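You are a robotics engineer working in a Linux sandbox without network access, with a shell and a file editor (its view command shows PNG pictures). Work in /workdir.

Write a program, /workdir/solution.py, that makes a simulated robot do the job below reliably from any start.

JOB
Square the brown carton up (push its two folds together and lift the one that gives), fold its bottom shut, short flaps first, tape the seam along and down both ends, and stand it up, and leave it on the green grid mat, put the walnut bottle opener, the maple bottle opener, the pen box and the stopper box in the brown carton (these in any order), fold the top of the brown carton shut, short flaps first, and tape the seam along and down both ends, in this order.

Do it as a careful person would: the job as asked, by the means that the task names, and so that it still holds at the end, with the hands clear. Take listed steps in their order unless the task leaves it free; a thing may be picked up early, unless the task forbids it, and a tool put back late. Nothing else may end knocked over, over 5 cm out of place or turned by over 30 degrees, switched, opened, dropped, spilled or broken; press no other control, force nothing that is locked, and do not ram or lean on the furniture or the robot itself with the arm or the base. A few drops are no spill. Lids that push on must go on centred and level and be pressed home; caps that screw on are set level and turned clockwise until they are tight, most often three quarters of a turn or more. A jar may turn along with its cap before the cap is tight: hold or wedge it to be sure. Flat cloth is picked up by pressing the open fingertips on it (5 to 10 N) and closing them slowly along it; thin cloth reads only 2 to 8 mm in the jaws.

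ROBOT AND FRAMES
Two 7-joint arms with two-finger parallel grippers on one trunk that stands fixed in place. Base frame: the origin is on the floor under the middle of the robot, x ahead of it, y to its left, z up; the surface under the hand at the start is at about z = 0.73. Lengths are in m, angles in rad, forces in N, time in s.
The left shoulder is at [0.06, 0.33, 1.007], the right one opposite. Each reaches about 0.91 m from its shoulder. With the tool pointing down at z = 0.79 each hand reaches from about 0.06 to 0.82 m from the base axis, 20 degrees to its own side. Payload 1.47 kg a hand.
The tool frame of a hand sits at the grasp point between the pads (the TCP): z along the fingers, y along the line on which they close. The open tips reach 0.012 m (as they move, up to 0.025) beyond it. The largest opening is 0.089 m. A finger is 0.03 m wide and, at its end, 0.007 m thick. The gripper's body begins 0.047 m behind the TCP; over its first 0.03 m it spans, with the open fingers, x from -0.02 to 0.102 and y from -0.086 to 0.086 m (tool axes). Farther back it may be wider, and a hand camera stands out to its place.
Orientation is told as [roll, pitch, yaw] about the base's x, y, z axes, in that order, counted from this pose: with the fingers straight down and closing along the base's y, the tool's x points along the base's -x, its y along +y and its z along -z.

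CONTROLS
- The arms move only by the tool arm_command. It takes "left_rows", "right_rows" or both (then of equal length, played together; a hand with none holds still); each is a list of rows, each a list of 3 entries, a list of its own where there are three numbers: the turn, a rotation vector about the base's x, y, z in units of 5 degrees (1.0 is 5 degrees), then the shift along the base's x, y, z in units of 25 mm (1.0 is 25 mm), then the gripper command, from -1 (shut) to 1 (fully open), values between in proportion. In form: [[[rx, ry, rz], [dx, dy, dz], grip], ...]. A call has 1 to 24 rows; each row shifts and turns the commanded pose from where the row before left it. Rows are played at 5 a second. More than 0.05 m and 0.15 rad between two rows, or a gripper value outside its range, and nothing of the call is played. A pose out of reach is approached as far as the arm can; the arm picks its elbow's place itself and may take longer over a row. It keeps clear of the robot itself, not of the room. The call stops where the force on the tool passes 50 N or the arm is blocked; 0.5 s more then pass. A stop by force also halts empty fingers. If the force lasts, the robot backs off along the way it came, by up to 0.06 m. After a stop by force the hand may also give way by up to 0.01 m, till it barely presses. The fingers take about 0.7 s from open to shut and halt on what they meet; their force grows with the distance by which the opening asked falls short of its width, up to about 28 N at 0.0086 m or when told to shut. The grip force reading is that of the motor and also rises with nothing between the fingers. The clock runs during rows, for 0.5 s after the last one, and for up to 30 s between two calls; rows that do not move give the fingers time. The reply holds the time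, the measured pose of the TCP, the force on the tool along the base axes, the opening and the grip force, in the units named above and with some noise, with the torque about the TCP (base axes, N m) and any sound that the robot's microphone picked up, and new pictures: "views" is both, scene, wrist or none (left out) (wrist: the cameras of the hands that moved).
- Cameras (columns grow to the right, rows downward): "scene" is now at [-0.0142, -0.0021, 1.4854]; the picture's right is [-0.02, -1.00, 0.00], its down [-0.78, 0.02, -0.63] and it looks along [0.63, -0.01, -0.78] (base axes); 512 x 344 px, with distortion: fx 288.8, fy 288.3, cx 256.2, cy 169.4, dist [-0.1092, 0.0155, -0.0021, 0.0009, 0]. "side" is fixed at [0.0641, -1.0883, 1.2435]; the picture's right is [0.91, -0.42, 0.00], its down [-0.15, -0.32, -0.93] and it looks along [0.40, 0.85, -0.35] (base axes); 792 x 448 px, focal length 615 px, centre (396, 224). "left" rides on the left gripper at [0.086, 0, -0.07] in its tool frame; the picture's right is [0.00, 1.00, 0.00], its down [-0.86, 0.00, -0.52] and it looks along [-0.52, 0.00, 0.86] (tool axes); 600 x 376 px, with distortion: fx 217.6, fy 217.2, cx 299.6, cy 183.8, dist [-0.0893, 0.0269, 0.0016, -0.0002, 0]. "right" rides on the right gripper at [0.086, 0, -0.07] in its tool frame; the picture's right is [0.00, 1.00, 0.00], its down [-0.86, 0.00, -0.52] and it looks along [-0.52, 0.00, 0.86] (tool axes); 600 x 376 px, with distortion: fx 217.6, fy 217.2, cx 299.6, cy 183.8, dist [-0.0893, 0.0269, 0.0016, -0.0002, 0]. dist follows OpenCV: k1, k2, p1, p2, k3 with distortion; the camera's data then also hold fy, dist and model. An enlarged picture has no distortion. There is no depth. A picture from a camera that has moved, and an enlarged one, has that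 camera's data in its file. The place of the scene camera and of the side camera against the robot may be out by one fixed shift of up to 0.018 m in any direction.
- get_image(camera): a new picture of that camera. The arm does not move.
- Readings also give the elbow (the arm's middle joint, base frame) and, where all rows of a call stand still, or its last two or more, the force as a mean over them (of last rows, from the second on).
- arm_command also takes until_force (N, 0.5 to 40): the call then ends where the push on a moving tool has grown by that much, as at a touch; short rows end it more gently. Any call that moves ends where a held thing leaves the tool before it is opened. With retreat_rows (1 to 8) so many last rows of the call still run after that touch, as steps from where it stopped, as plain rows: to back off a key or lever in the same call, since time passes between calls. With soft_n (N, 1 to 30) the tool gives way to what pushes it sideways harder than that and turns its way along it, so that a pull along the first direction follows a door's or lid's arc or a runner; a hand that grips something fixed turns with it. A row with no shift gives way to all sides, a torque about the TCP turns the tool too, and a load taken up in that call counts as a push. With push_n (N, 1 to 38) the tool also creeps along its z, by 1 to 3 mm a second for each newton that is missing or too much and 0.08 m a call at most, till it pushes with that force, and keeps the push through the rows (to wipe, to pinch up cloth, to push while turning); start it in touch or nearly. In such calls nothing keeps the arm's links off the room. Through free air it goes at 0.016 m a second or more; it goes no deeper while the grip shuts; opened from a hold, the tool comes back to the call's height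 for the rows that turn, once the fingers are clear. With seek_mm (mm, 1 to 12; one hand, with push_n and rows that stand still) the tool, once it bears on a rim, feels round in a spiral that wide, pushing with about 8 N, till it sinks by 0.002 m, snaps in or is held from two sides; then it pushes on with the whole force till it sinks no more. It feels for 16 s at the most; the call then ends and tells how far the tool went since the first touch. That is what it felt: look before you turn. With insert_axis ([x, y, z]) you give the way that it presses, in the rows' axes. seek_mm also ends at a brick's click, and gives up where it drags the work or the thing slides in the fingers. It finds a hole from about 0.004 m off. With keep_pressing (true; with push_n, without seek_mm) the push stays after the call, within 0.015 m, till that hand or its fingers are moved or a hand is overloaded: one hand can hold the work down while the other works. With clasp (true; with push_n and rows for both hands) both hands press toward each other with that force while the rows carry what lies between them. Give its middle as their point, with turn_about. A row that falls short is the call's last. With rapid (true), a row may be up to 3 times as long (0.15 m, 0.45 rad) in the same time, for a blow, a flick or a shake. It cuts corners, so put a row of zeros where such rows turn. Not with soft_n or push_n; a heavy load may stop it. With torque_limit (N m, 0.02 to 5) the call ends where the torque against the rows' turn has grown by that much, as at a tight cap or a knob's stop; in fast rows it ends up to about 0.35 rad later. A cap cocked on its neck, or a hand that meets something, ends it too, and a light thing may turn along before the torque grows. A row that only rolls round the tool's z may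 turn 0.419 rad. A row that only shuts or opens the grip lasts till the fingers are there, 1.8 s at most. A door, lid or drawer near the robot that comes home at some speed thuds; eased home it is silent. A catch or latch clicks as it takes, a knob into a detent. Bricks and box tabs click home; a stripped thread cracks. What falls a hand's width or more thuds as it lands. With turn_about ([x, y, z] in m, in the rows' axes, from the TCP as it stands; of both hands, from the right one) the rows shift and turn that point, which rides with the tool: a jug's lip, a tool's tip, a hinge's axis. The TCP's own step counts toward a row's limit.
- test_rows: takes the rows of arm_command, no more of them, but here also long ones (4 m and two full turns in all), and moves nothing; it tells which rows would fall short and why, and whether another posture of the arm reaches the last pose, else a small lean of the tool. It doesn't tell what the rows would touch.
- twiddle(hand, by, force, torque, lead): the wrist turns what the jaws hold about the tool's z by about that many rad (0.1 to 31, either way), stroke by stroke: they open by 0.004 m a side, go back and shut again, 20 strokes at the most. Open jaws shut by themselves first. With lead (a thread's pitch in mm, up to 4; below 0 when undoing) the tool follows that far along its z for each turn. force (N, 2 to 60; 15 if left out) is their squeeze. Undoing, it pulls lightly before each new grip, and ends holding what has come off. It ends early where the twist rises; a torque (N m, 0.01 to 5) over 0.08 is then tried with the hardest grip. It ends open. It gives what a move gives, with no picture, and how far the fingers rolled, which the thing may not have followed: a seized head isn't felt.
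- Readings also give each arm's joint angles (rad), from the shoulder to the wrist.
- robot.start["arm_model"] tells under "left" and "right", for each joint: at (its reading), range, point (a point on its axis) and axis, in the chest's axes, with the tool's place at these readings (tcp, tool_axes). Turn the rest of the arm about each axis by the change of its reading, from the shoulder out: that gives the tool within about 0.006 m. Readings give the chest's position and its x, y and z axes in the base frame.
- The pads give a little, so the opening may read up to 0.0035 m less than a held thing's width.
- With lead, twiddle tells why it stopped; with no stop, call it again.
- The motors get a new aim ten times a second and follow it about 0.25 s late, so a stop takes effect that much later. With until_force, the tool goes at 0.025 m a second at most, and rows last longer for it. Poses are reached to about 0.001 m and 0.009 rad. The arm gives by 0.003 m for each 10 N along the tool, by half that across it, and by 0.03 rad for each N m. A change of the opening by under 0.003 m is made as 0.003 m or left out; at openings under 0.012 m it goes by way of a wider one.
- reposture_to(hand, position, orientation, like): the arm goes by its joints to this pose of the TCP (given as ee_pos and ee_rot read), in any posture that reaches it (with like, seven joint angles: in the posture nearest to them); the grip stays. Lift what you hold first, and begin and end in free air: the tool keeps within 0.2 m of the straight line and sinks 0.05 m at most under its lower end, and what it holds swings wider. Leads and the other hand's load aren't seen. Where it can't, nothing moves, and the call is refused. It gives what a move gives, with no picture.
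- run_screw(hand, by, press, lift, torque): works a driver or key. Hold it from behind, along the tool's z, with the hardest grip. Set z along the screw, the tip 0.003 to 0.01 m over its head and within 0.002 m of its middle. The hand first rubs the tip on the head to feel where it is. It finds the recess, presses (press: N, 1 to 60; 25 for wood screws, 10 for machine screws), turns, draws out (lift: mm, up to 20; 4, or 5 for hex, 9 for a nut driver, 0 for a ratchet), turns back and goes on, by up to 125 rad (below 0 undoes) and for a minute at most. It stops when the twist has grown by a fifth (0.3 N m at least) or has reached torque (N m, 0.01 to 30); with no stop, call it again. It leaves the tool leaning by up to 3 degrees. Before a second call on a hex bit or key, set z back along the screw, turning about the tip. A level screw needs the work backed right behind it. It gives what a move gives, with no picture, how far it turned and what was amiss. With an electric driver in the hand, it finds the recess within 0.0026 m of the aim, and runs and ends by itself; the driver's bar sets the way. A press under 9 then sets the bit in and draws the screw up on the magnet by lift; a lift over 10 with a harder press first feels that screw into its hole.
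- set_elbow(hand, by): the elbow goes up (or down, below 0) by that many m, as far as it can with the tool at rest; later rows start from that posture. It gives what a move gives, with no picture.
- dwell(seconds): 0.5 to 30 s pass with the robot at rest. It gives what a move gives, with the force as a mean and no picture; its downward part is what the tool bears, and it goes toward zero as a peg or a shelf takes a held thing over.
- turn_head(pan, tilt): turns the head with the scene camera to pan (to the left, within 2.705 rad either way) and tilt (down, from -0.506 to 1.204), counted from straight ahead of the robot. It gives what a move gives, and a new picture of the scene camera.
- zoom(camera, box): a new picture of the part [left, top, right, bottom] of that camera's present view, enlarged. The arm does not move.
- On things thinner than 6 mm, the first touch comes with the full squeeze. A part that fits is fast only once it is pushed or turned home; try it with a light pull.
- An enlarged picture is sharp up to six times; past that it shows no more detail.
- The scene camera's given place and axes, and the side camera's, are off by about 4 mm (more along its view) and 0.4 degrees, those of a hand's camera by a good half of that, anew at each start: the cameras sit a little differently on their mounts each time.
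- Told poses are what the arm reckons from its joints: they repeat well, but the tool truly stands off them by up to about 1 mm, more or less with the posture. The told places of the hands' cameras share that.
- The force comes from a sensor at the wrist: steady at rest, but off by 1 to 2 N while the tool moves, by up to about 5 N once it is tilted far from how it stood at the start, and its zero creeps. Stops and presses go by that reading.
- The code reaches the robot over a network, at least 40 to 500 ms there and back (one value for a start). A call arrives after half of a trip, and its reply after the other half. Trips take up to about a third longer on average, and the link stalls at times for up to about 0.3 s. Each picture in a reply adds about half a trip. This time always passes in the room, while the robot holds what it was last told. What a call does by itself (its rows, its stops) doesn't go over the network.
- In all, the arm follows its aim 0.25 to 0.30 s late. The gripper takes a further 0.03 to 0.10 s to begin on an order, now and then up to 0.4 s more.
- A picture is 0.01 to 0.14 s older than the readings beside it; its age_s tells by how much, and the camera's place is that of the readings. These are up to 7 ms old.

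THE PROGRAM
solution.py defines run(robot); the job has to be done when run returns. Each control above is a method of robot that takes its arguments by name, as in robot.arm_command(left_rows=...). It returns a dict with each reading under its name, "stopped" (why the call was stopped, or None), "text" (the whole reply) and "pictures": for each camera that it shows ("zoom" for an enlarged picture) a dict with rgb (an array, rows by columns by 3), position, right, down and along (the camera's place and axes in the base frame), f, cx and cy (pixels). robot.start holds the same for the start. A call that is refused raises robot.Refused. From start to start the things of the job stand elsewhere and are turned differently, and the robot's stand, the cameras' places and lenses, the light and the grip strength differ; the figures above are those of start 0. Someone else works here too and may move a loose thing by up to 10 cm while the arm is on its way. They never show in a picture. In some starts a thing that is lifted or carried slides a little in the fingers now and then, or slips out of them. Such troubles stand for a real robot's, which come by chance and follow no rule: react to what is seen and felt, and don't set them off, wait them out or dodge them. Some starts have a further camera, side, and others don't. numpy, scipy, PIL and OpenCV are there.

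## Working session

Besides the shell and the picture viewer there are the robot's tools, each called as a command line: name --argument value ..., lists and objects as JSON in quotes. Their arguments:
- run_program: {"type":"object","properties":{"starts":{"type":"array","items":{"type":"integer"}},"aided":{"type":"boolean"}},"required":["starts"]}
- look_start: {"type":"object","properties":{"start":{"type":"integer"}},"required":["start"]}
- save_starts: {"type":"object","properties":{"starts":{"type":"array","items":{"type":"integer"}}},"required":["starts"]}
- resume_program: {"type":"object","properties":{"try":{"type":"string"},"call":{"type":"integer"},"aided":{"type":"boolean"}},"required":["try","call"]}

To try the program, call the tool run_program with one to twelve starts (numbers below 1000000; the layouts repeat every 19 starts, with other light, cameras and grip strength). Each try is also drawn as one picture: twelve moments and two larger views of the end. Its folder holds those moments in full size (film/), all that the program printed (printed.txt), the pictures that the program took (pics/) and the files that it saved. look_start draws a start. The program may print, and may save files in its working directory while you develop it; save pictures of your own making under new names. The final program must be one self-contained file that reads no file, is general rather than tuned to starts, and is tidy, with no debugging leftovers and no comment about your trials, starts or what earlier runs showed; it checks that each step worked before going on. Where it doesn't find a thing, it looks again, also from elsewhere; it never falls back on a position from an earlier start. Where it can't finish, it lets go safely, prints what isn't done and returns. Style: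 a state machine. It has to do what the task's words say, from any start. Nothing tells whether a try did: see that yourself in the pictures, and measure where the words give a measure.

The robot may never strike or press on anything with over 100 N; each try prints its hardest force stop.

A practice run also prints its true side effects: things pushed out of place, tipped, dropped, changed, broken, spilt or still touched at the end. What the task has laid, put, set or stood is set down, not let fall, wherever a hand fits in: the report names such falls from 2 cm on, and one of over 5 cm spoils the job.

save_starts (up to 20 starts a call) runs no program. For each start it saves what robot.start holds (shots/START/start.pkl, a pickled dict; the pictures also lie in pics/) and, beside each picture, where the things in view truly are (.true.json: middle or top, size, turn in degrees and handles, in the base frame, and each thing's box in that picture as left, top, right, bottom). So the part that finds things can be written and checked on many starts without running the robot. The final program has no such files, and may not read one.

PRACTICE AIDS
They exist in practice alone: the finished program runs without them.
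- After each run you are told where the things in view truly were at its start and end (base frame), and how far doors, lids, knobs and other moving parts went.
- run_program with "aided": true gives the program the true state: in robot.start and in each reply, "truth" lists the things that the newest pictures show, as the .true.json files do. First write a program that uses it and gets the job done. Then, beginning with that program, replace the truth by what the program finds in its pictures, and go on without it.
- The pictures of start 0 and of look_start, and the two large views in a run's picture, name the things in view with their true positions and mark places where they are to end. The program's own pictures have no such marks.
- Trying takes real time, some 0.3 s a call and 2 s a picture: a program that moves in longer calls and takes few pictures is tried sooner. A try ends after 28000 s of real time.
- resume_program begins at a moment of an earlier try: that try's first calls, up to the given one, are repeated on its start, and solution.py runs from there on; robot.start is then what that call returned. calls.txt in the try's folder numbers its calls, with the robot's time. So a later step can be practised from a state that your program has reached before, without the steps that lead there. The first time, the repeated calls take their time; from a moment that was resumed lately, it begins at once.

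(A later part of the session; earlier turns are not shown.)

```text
truly, at the start (base frame, m): brown carton middle [0.569, -0.18, 0.732], turned -88.0 degrees; green grid mat top [0.638, -0.16, 0.73], turned -90.0 degrees; walnut bottle opener middle [0.507, 0.111, 0.741], turned -171.0 degrees; brown carton inside top [0.527, -0.182, 0.808], turned -88.0 degrees; maple bottle opener middle [0.622, 0.179, 0.741], turned 17.0 degrees; pen box middle [0.778, 0.112, 0.743], turned 176.0 degrees; stopper box middle [0.52, 0.267, 0.749], turned -86.0 degrees; brown carton back bottom flap middle [0.49, -0.334, 0.741], turned to 0.0 degrees (shut 90.0, open 0.0); brown carton front bottom flap middle [0.483, -0.184, 0.732], turned to 0.0 degrees (shut 90.0, open 0.0); brown carton left bottom flap middle [0.486, -0.149, 0.738], turned to 0.0 degrees (shut 90.0, open 0.0); brown carton right bottom flap middle [0.495, -0.369, 0.734], turned to -0.0 degrees (shut 90.0, open 0.0); brown carton back wall middle [0.576, -0.33, 0.741], turned to 178.0 degrees (shut 90.0, open 0.0); brown carton left wall middle [0.568, -0.145, 0.738], turned to 2.0 degrees (shut 90.0, open 0.0); brown carton right wall middle [0.577, -0.365, 0.734], turned to 2.0 degrees (shut 90.0, open 0.0); brown carton back top flap middle [0.662, -0.326, 0.741], turned to 0.0 degrees (shut 90.0, open 0.0); brown carton left top flap middle [0.65, -0.142, 0.738], turned to 0.0 degrees (shut 90.0, open 0.0)
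truly, at the end (base frame, m): brown carton middle [0.661, -0.134, 0.78], turned -77.0 degrees; green grid mat top [0.638, -0.16, 0.73], turned -90.0 degrees; walnut bottle opener middle [0.586, -0.188, 0.77], turned -161.0 degrees; brown carton inside top [0.587, -0.151, 0.738], turned -77.0 degrees; maple bottle opener middle [0.584, -0.187, 0.748], turned 19.0 degrees; pen box middle [0.578, -0.171, 0.793], turned -159.0 degrees; stopper box middle [0.609, -0.094, 0.756], turned -69.0 degrees
truly, parts that move: brown carton back bottom flap turns from 90 (shut) to 0 (open) degrees: 0 at the start, -11.9 to 90.3 on the way, 90 at the end; brown carton front bottom flap turns from 90 (shut) to 0 (open) degrees: 0 at the start, 0 to 90.3 on the way, 90 at the end; brown carton left bottom flap turns from 90 (shut) to 0 (open) degrees: 0 at the start, 0 to 91.2 on the way, 89.7 at the end; brown carton right bottom flap turns from 90 (shut) to 0 (open) degrees: -0 at the start, -0.8 to 91.4 on the way, 89.7 at the end; brown carton back wall turns from 90 (shut) to 0 (open) degrees: 178 at the start, 45 to 178 on the way, 90.3 at the end; brown carton left wall turns from 90 (shut) to 0 (open) degrees: 2 at the start, 2 to 135 on the way, 89.7 at the end; brown carton right wall turns from 90 (shut) to 0 (open) degrees: 2 at the start, 2 to 135 on the way, 89.7 at the end; brown carton back top flap turns from 90 (shut) to 0 (open) degrees: 0 at the start, -2.4 to 90.3 on the way, 90.2 at the end
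0:survey 11:find_things 16:make_room 17:square 36:upend 46:overfold 55:short_flaps 64:long_flaps 72:shut 77:take_gun 85:lift_gun 90:first_end 112:seam 118:last_end 123:down_end 129:leave_seam 134:put_gun 144:check_tape 152:turn_over 168:seek_good 175:pick 182:stow 194:pick 201:stow 214:pick 221:stow 233:pick 240:fetch 248:pick 255:stow 268:short_flaps 277:long_flaps 285:shut 290:take_gun 298:lift_gun !! lift_gun: the tape gun is not in the fingers as it should be
305:review_gun 305:put_gun 314:take_gun 322:lift_gun 327:first_end 350:seam 360:last_end 365:down_end 371:leave_seam 377:put_gun 387:check_tape 395:finish !! The job is done.
real 1346

start 171: the program ran to its end; ended at 854 s after 351 calls; force stops 0; side effects: none; picture: runs/083_start171/film.png
truly, at the start (base frame, m): brown carton middle [0.532, -0.108, 0.732], turned -69.0 degrees; green grid mat top [0.588, -0.16, 0.73], turned -90.0 degrees; walnut bottle opener middle [0.511, 0.105, 0.741], turned 102.0 degrees; brown carton inside top [0.493, -0.123, 0.808], turned -69.0 degrees; maple bottle opener middle [0.489, 0.262, 0.741], turned -11.0 degrees; pen box middle [0.639, 0.276, 0.743], turned 44.0 degrees; stopper box middle [0.688, 0.111, 0.749], turned 45.0 degrees; brown carton front bottom flap middle [0.452, -0.139, 0.732], turned to 0.0 degrees (shut 90.0, open 0.0); brown carton left bottom flap middle [0.443, -0.105, 0.738], turned to 0.0 degrees (shut 90.0, open 0.0); brown carton back bottom flap middle [0.506, -0.279, 0.741], turned to 0.0 degrees (shut 90.0, open 0.0); brown carton left wall middle [0.52, -0.075, 0.738], turned to 2.0 degrees (shut 90.0, open 0.0); brown carton back wall middle [0.586, -0.247, 0.741], turned to 178.0 degrees (shut 90.0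, open 0.0); brown carton right bottom flap middle [0.522, -0.31, 0.734], turned to -0.0 degrees (shut 90.0, open 0.0); brown carton right wall middle [0.599, -0.28, 0.734], turned to 2.0 degrees (shut 90.0, open 0.0); brown carton left top flap middle [0.596, -0.045, 0.738], turned to 0.0 degrees (shut 90.0, open 0.0); brown carton front top flap middle [0.613, -0.076, 0.732], turned to 0.0 degrees (shut 90.0, open 0.0)
truly, at the end (base frame, m): brown carton middle [0.608, -0.135, 0.78], turned -77.0 degrees; green grid mat top [0.588, -0.16, 0.73], turned -90.0 degrees; walnut bottle opener middle [0.529, -0.187, 0.77], turned 14.0 degrees; brown carton inside top [0.533, -0.152, 0.738], turned -77.0 degrees; maple bottle opener middle [0.53, -0.19, 0.748], turned -161.0 degrees; pen box middle [0.524, -0.173, 0.793], turned 20.0 degrees; stopper box middle [0.555, -0.093, 0.756], turned -71.0 degrees
truly, parts that move: brown carton front bottom flap turns from 90 (shut) to 0 (open) degrees: 0 at the start, 0 to 90.3 on the way, 90 at the end; brown carton left bottom flap turns from 90 (shut) to 0 (open) degrees: 0 at the start, -0.2 to 90.9 on the way, 89.7 at the end; brown carton back bottom flap turns from 90 (shut) to 0 (open) degrees: 0 at the start, -13.1 to 90.3 on the way, 90 at the end; brown carton left wall turns from 90 (shut) to 0 (open) degrees: 2 at the start, 2 to 134.2 on the way, 89.8 at the end; brown carton back wall turns from 90 (shut) to 0 (open) degrees: 178 at the start, 45.8 to 178 on the way, 90.2 at the end; brown carton right bottom flap turns from 90 (shut) to 0 (open) degrees: -0 at the start, -0.5 to 90.8 on the way, 89.7 at the end; brown carton right wall turns from 90 (shut) to 0 (open) degrees: 2 at the start, 2 to 134.2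 on the way, 89.8 at the end; brown carton left top flap turns from 90 (shut) to 0 (open) degrees: 0 at the start, -1.4 to 91.5 on the way, 89.9 at the end
0:survey 11:find_things 16:make_room 17:square 36:upend 46:overfold 54:short_flaps 63:long_flaps 71:shut 76:take_gun 84:lift_gun 89:first_end 109:seam 116:last_end 121:down_end 127:leave_seam 132:put_gun 142:check_tape 150:turn_over 166:seek_good 173:pick 180:stow 192:pick 199:stow 212:pick 219:stow 231:pick 238:stow 251:short_flaps 260:long_flaps 268:shut 273:take_gun 281:lift_gun 286:first_end 306:seam 315:last_end 320:down_end 326:leave_seam 331:put_gun 341:check_tape 349:finish !! The job is done.
real 1212

start 172: the program ran to its end; ended at 1014 s after 410 calls; force stops 0; side effects: none; picture: runs/083_start172/film.png
truly, at the start (base frame, m): brown carton middle [0.494, -0.11, 0.732], turned -74.0 degrees; green grid mat top [0.538, -0.21, 0.73], turned -90.0 degrees; walnut bottle opener middle [0.477, 0.09, 0.741], turned -67.0 degrees; brown carton inside top [0.453, -0.121, 0.808], turned -74.0 degrees; maple bottle opener middle [0.51, 0.238, 0.741], turned 153.0 degrees; pen box middle [0.648, 0.09, 0.743], turned 175.0 degrees; stopper box middle [0.744, 0.119, 0.749], turned -105.0 degrees; brown carton back bottom flap middle [0.452, -0.278, 0.741], turned to 0.0 degrees (shut 90.0, open 0.0); brown carton front bottom flap middle [0.411, -0.134, 0.732], turned to 0.0 degrees (shut 90.0, open 0.0); brown carton left bottom flap middle [0.405, -0.099, 0.738], turned to 0.0 degrees (shut 90.0, open 0.0); brown carton back wall middle [0.535, -0.254, 0.741], turned to 178.0 degrees (shut 90.0, open 0.0); brown carton right bottom flap middle [0.465, -0.31, 0.734], turned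 to -0.0 degrees (shut 90.0, open 0.0); brown carton left wall middle [0.484, -0.076, 0.738], turned to 2.0 degrees (shut 90.0, open 0.0); brown carton right wall middle [0.544, -0.288, 0.734], turned to 2.0 degrees (shut 90.0, open 0.0); brown carton back top flap middle [0.618, -0.231, 0.741], turned to 0.0 degrees (shut 90.0, open 0.0); brown carton front top flap middle [0.577, -0.086, 0.732], turned to 0.0 degrees (shut 90.0, open 0.0)
truly, at the end (base frame, m): brown carton middle [0.615, -0.121, 0.78], turned -77.0 degrees; green grid mat top [0.538, -0.21, 0.73], turned -90.0 degrees; walnut bottle opener middle [0.538, -0.174, 0.77], turned -159.0 degrees; brown carton inside top [0.54, -0.138, 0.738], turned -77.0 degrees; maple bottle opener middle [0.537, -0.176, 0.748], turned 22.0 degrees; pen box middle [0.531, -0.156, 0.793], turned -160.0 degrees; stopper box middle [0.555, -0.086, 0.756], turned 110.0 degrees; catcher bottom middle [0.588, 0.627, 0.762], turned -90.0 degrees; notched catcher side middle [0.588, 0.675, 0.766], turned -90.0 degrees
truly, parts that move: brown carton back bottom flap turns from 90 (shut) to 0 (open) degrees: 0 at the start, -13.5 to 90.3 on the way, 90 at the end; brown carton front bottom flap turns from 90 (shut) to 0 (open) degrees: 0 at the start, 0 to 90.3 on the way, 90 at the end; brown carton left bottom flap turns from 90 (shut) to 0 (open) degrees: 0 at the start, -0.6 to 91.4 on the way, 89.7 at the end; brown carton back wall turns from 90 (shut) to 0 (open) degrees: 178 at the start, 45.5 to 178 on the way, 90.3 at the end; brown carton right bottom flap turns from 90 (shut) to 0 (open) degrees: -0 at the start, -0.3 to 90.9 on the way, 89.7 at the end; brown carton left wall turns from 90 (shut) to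 0 (open) degrees: 2 at the start, 2 to 134.4 on the way, 89.7 at the end; brown carton right wall turns from 90 (shut) to 0 (open) degrees: 2 at the start, 2 to 134.5 on the way, 89.7 at the end; brown carton back top flap turns from 90 (shut) to 0 (open) degrees: 0 at the start, -1.9 to 90.3 on the way, 51.7 at the end
0:survey 11:find_things 16:make_room 17:square 36:upend 45:overfold 53:short_flaps 62:long_flaps 70:shut 75:take_gun 83:lift_gun 88:first_end 109:seam 116:last_end 121:down_end 128:leave_seam 133:put_gun 143:check_tape 151:turn_over 167:seek_good 174:pick 181:stow 193:pick 200:stow 213:pick 220:stow 232:pick 239:stow 252:short_flaps 261:long_flaps 269:shut 274:take_gun 282:lift_gun !! lift_gun: the tape gun has turned in the fingers
288:review_gun 288:put_gun 297:take_gun 305:lift_gun 310:first_end !! first_end: the tape gun slipped out of the right hand
312:leave_seam 314:review_gun !! review_gun: the tape gun was not found
323:review_gun !! review_gun: the tape gun was not found
331:review_gun !! review_gun: the tape gun was not found
339:review_gun !! review_gun: the tape gun was not found
347:review_gun !! review_gun: the tape gun was not found
355:review_gun !! review_gun: the tape gun was not found
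363:review_gun !! review_gun: the tape gun was not found
371:review_gun !! review_gun: the tape gun was not found
379:review_gun !! review_gun: the tape gun was not found
387:review_gun !! review_gun: the tape gun was not found
395:review_gun !! review_gun: the tape gun was not found
403:review_gun 403:give_up !! Not done: fold and tape its top; leave the tape gun in its place
real 1569

start 173: the program ran to its end; ended at 947 s after 393 calls; force stops 0; side effects: none; picture: runs/083_start173/film.png
truly, at the start (base frame, m): brown carton middle [0.638, -0.185, 0.732], turned -90.0 degrees; green grid mat top [0.638, -0.26, 0.73], turned -90.0 degrees; walnut bottle opener middle [0.573, 0.005, 0.741], turned -90.0 degrees; brown carton inside top [0.596, -0.185, 0.808], turned -90.0 degrees; maple bottle opener middle [0.601, 0.136, 0.741], turned 178.0 degrees; pen box middle [0.745, 0.128, 0.743], turned 96.0 degrees; stopper box middle [0.705, -0.003, 0.749], turned 33.0 degrees; brown carton front bottom flap middle [0.552, -0.185, 0.732], turned to 0.0 degrees (shut 90.0, open 0.0); brown carton left bottom flap middle [0.556, -0.15, 0.738], turned to 0.0 degrees (shut 90.0, open 0.0); brown carton back bottom flap middle [0.552, -0.335, 0.741], turned to 0.0 degrees (shut 90.0, open 0.0); brown carton right bottom flap middle [0.556, -0.37, 0.734], turned to -0.0 degrees (shut 90.0, open 0.0); brown carton left wall middle [0.638, -0.15, 0.738], turned to 2.0 degrees (shut 90.0, open 0.0); brown carton back wall middle [0.638, -0.335, 0.741], turned to 178.0 degrees (shut 90.0, open 0.0); brown carton right wall middle [0.638, -0.37, 0.734], turned to 2.0 degrees (shut 90.0, open 0.0)
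truly, at the end (base frame, m): brown carton middle [0.669, -0.174, 0.78], turned -78.0 degrees; green grid mat top [0.638, -0.26, 0.73], turned -90.0 degrees; walnut bottle opener middle [0.591, -0.23, 0.77], turned -159.0 degrees; brown carton inside top [0.593, -0.19, 0.738], turned -78.0 degrees; maple bottle opener middle [0.593, -0.233, 0.748], turned -158.0 degrees; pen box middle [0.585, -0.214, 0.794], turned 19.0 degrees; stopper box middle [0.613, -0.136, 0.756], turned -70.0 degrees
truly, parts that move: brown carton front bottom flap turns from 90 (shut) to 0 (open) degrees: 0 at the start, 0 to 90.3 on the way, 90 at the end; brown carton left bottom flap turns from 90 (shut) to 0 (open) degrees: 0 at the start, -0.1 to 90.7 on the way, 89.7 at the end; brown carton back bottom flap turns from 90 (shut) to 0 (open) degrees: 0 at the start, -14.3 to 90.3 on the way, 90 at the end; brown carton right bottom flap turns from 90 (shut) to 0 (open) degrees: -0 at the start, -0.5 to 91.4 on the way, 89.7 at the end; brown carton left wall turns from 90 (shut) to 0 (open) degrees: 2 at the start, 2 to 135 on the way, 89.8 at the end; brown carton back wall turns from 90 (shut) to 0 (open) degrees: 178 at the start, 45 to 178 on the way, 90.2 at the end; brown carton right wall turns from 90 (shut) to 0 (open) degrees: 2 at the start, 2 to 135 on the way, 89.8 at the end; brown carton back top flap turns from 90 (shut) to 0 (open) degrees: 0 at the start, -1.5 to 90.3 on the way, 90.2 at the end
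0:survey 11:find_things 16:make_room 26:make_room 27:square 46:upend 55:overfold 64:short_flaps 73:long_flaps 81:shut 86:take_gun 94:lift_gun 99:first_end 119:seam 127:last_end 132:down_end 138:leave_seam 143:put_gun 153:check_tape 161:turn_over 177:seek_good 184:pick 191:stow 203:pick 210:fetch 216:pick 223:stow 236:pick !! pick: the left hand did not get hold of the walnut bottle opener
243:review_goods 243:review_carton 248:seek_good 255:pick 262:stow 274:pick 281:stow 294:short_flaps 303:long_flaps 311:shut 316:take_gun 324:lift_gun 329:first_end 349:seam 357:last_end 362:down_end 368:leave_seam 373:put_gun 383:check_tape 391:finish !! The job is done.
real 1223

start 174: the program ran to its end; ended at 872 s after 387 calls; force stops 0; side effects: none; picture: runs/083_start174/film.png
truly, at the start (base frame, m): brown carton middle [0.53, -0.025, 0.732], turned -68.0 degrees; green grid mat top [0.538, -0.11, 0.73], turned -90.0 degrees; walnut bottle opener middle [0.499, 0.157, 0.741], turned -81.0 degrees; brown carton inside top [0.491, -0.041, 0.808], turned -68.0 degrees; maple bottle opener middle [0.472, 0.258, 0.741], turned -93.0 degrees; pen box middle [0.603, 0.205, 0.743], turned -180.0 degrees; stopper box middle [0.685, 0.183, 0.749], turned -121.0 degrees; brown carton back bottom flap middle [0.506, -0.196, 0.741], turned to 0.0 degrees (shut 90.0, open 0.0); brown carton front bottom flap middle [0.45, -0.057, 0.732], turned to 0.0 degrees (shut 90.0, open 0.0); brown carton left bottom flap middle [0.441, -0.023, 0.738], turned to 0.0 degrees (shut 90.0, open 0.0); brown carton right bottom flap middle [0.522, -0.228, 0.734], turned to -0.0 degrees (shut 90.0, open 0.0); brown carton back wall middle [0.586, -0.164, 0.741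], turned to 178.0 degrees (shut 90.0, open 0.0); brown carton left wall middle [0.517, 0.007, 0.738], turned to 2.0 degrees (shut 90.0, open 0.0); brown carton right wall middle [0.599, -0.197, 0.734], turned to 2.0 degrees (shut 90.0, open 0.0); brown carton back top flap middle [0.666, -0.132, 0.741], turned to 0.0 degrees (shut 90.0, open 0.0); brown carton front top flap middle [0.61, 0.007, 0.732], turned to 0.0 degrees (shut 90.0, open 0.0)
truly, at the end (base frame, m): brown carton middle [0.611, -0.136, 0.78], turned -76.0 degrees; green grid mat top [0.538, -0.11, 0.73], turned -90.0 degrees; walnut bottle opener middle [0.537, -0.202, 0.77], turned -154.0 degrees; brown carton inside top [0.537, -0.155, 0.738], turned -76.0 degrees; maple bottle opener middle [0.537, -0.199, 0.748], turned -158.0 degrees; pen box middle [0.529, -0.184, 0.794], turned -158.0 degrees; stopper box middle [0.556, -0.098, 0.756], turned 112.0 degrees
truly, parts that move: brown carton back bottom flap turns from 90 (shut) to 0 (open) degrees: 0 at the start, -13.7 to 90.3 on the way, 90 at the end; brown carton front bottom flap turns from 90 (shut) to 0 (open) degrees: 0 at the start, 0 to 90.3 on the way, 90 at the end; brown carton left bottom flap turns from 90 (shut) to 0 (open) degrees: 0 at the start, -0.7 to 90.6 on the way, 89.7 at the end; brown carton right bottom flap turns from 90 (shut) to 0 (open) degrees: -0 at the start, -0 to 91.2 on the way, 89.7 at the end; brown carton back wall turns from 90 (shut) to 0 (open) degrees: 178 at the start, 45.9 to 178 on the way, 90.2 at the end; brown carton left wall turns from 90 (shut) to 0 (open) degrees: 2 at the start, 2 to 134.1 on the way, 89.8 at the end; brown carton right wall turns from 90 (shut) to 0 (open) degrees: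 2 at the start, 2 to 134.1 on the way, 89.8 at the end; brown carton back top flap turns from 90 (shut) to 0 (open) degrees: 0 at the start, -2.1 to 90.3 on the way, 90.1 at the end
0:survey 11:find_things 16:make_room 25:make_room 26:square 45:upend 55:overfold 63:short_flaps 72:long_flaps 80:shut 85:take_gun 93:lift_gun !! lift_gun: the tape gun has turned in the fingers
99:review_gun 99:put_gun 108:take_gun 116:lift_gun 121:first_end 141:seam 149:last_end 154:down_end 160:leave_seam 166:put_gun 176:check_tape 184:turn_over 200:seek_good 207:pick 214:stow 226:pick 233:stow 246:pick 253:stow 267:pick 274:stow 287:short_flaps 296:long_flaps 304:shut 309:take_gun 317:lift_gun 322:first_end 341:seam 352:last_end 357:down_end 362:leave_seam 367:put_gun 377:check_tape 385:finish !! The job is done.
real 1277

start 175: the program ran to its end; ended at 974 s after 366 calls; force stops 0; side effects: none; picture: runs/083_start175/film.png
truly, at the start (base frame, m): brown carton middle [0.538, 0.015, 0.732], turned -90.0 degrees; green grid mat top [0.538, -0.06, 0.73], turned -90.0 degrees; walnut bottle opener middle [0.473, 0.205, 0.741], turned -90.0 degrees; brown carton inside top [0.496, 0.015, 0.808], turned -90.0 degrees; maple bottle opener middle [0.433, 0.366, 0.741], turned -88.0 degrees; pen box middle [0.603, 0.255, 0.743], turned -180.0 degrees; stopper box middle [0.693, 0.27, 0.749], turned -122.0 degrees; brown carton back bottom flap middle [0.452, -0.135, 0.741], turned to 0.0 degrees (shut 90.0, open 0.0); brown carton front bottom flap middle [0.452, 0.015, 0.732], turned to 0.0 degrees (shut 90.0, open 0.0); brown carton back wall middle [0.538, -0.135, 0.741], turned to 178.0 degrees (shut 90.0, open 0.0); brown carton left bottom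 flap middle [0.456, 0.05, 0.738], turned to 0.0 degrees (shut 90.0, open 0.0); brown carton left wall middle [0.538, 0.05, 0.738], turned to 2.0 degrees (shut 90.0, open 0.0); brown carton back top flap middle [0.624, -0.135, 0.741], turned to 0.0 degrees (shut 90.0, open 0.0); brown carton front top flap middle [0.624, 0.015, 0.732], turned to 0.0 degrees (shut 90.0, open 0.0); brown carton left top flap middle [0.62, 0.05, 0.738], turned to 0.0 degrees (shut 90.0, open 0.0); red tape gun middle [0.562, -0.373, 0.759], turned 5.0 degrees
truly, at the end (base frame, m): brown carton middle [0.629, -0.081, 0.78], turned -78.0 degrees; green grid mat top [0.538, -0.06, 0.73], turned -90.0 degrees; walnut bottle opener middle [0.551, -0.137, 0.77], turned -159.0 degrees; brown carton inside top [0.554, -0.096, 0.738], turned -78.0 degrees; maple bottle opener middle [0.551, -0.138, 0.748], turned -157.0 degrees; pen box middle [0.548, -0.125, 0.794], turned -162.0 degrees; stopper box middle [0.578, -0.039, 0.756], turned 109.0 degrees
truly, parts that move: brown carton back bottom flap turns from 90 (shut) to 0 (open) degrees: 0 at the start, -13.8 to 90.3 on the way, 90 at the end; brown carton front bottom flap turns from 90 (shut) to 0 (open) degrees: 0 at the start, 0 to 90.3 on the way, 90 at the end; brown carton back wall turns from 90 (shut) to 0 (open) degrees: 178 at the start, 45 to 178 on the way, 90.1 at the end; brown carton left bottom flap turns from 90 (shut) to 0 (open) degrees: 0 at the start, -0.3 to 91.4 on the way, 89.7 at the end; brown carton left wall turns from 90 (shut) to 0 (open) degrees: 2 at the start, 2 to 135 on the way, 89.9 at the end; brown carton back top flap turns from 90 (shut) to 0 (open) degrees: 0 at the start, -1 to 90.3 on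 the way, 90.2 at the end; brown carton front top flap turns from 90 (shut) to 0 (open) degrees: 0 at the start, -1.5 to 90.3 on the way, 90.2 at the end; brown carton left top flap turns from 90 (shut) to 0 (open) degrees: 0 at the start, -1.2 to 91.3 on the way, 89.9 at the end
0:survey 11:find_things 16:make_room 17:square 36:upend 46:overfold 55:short_flaps 64:long_flaps 72:shut 77:take_gun 85:lift_gun 90:first_end 110:seam 116:last_end 121:down_end 127:leave_seam 132:put_gun 142:check_tape 150:turn_over 166:seek_good 173:pick 180:stow 192:pick 199:stow 212:pick 219:stow 231:pick !! pick: the left hand did not get hold of the pen box
238:review_goods 238:review_carton 243:seek_good 250:pick 257:stow 270:short_flaps 279:long_flaps 287:shut 291:take_gun 299:lift_gun 304:first_end 323:seam 332:last_end 336:down_end 341:leave_seam 346:put_gun 356:check_tape 364:finish !! The job is done.
real 1303
```

```bash
cd /workdir; ls runs | tail -15
```

```text
080_start153
081_start162
082_start162
083_start164
083_start165
083_start166
083_start167
083_start168
083_start169
083_start170
083_start171
083_start172
083_start173
083_start174
083_start175
```

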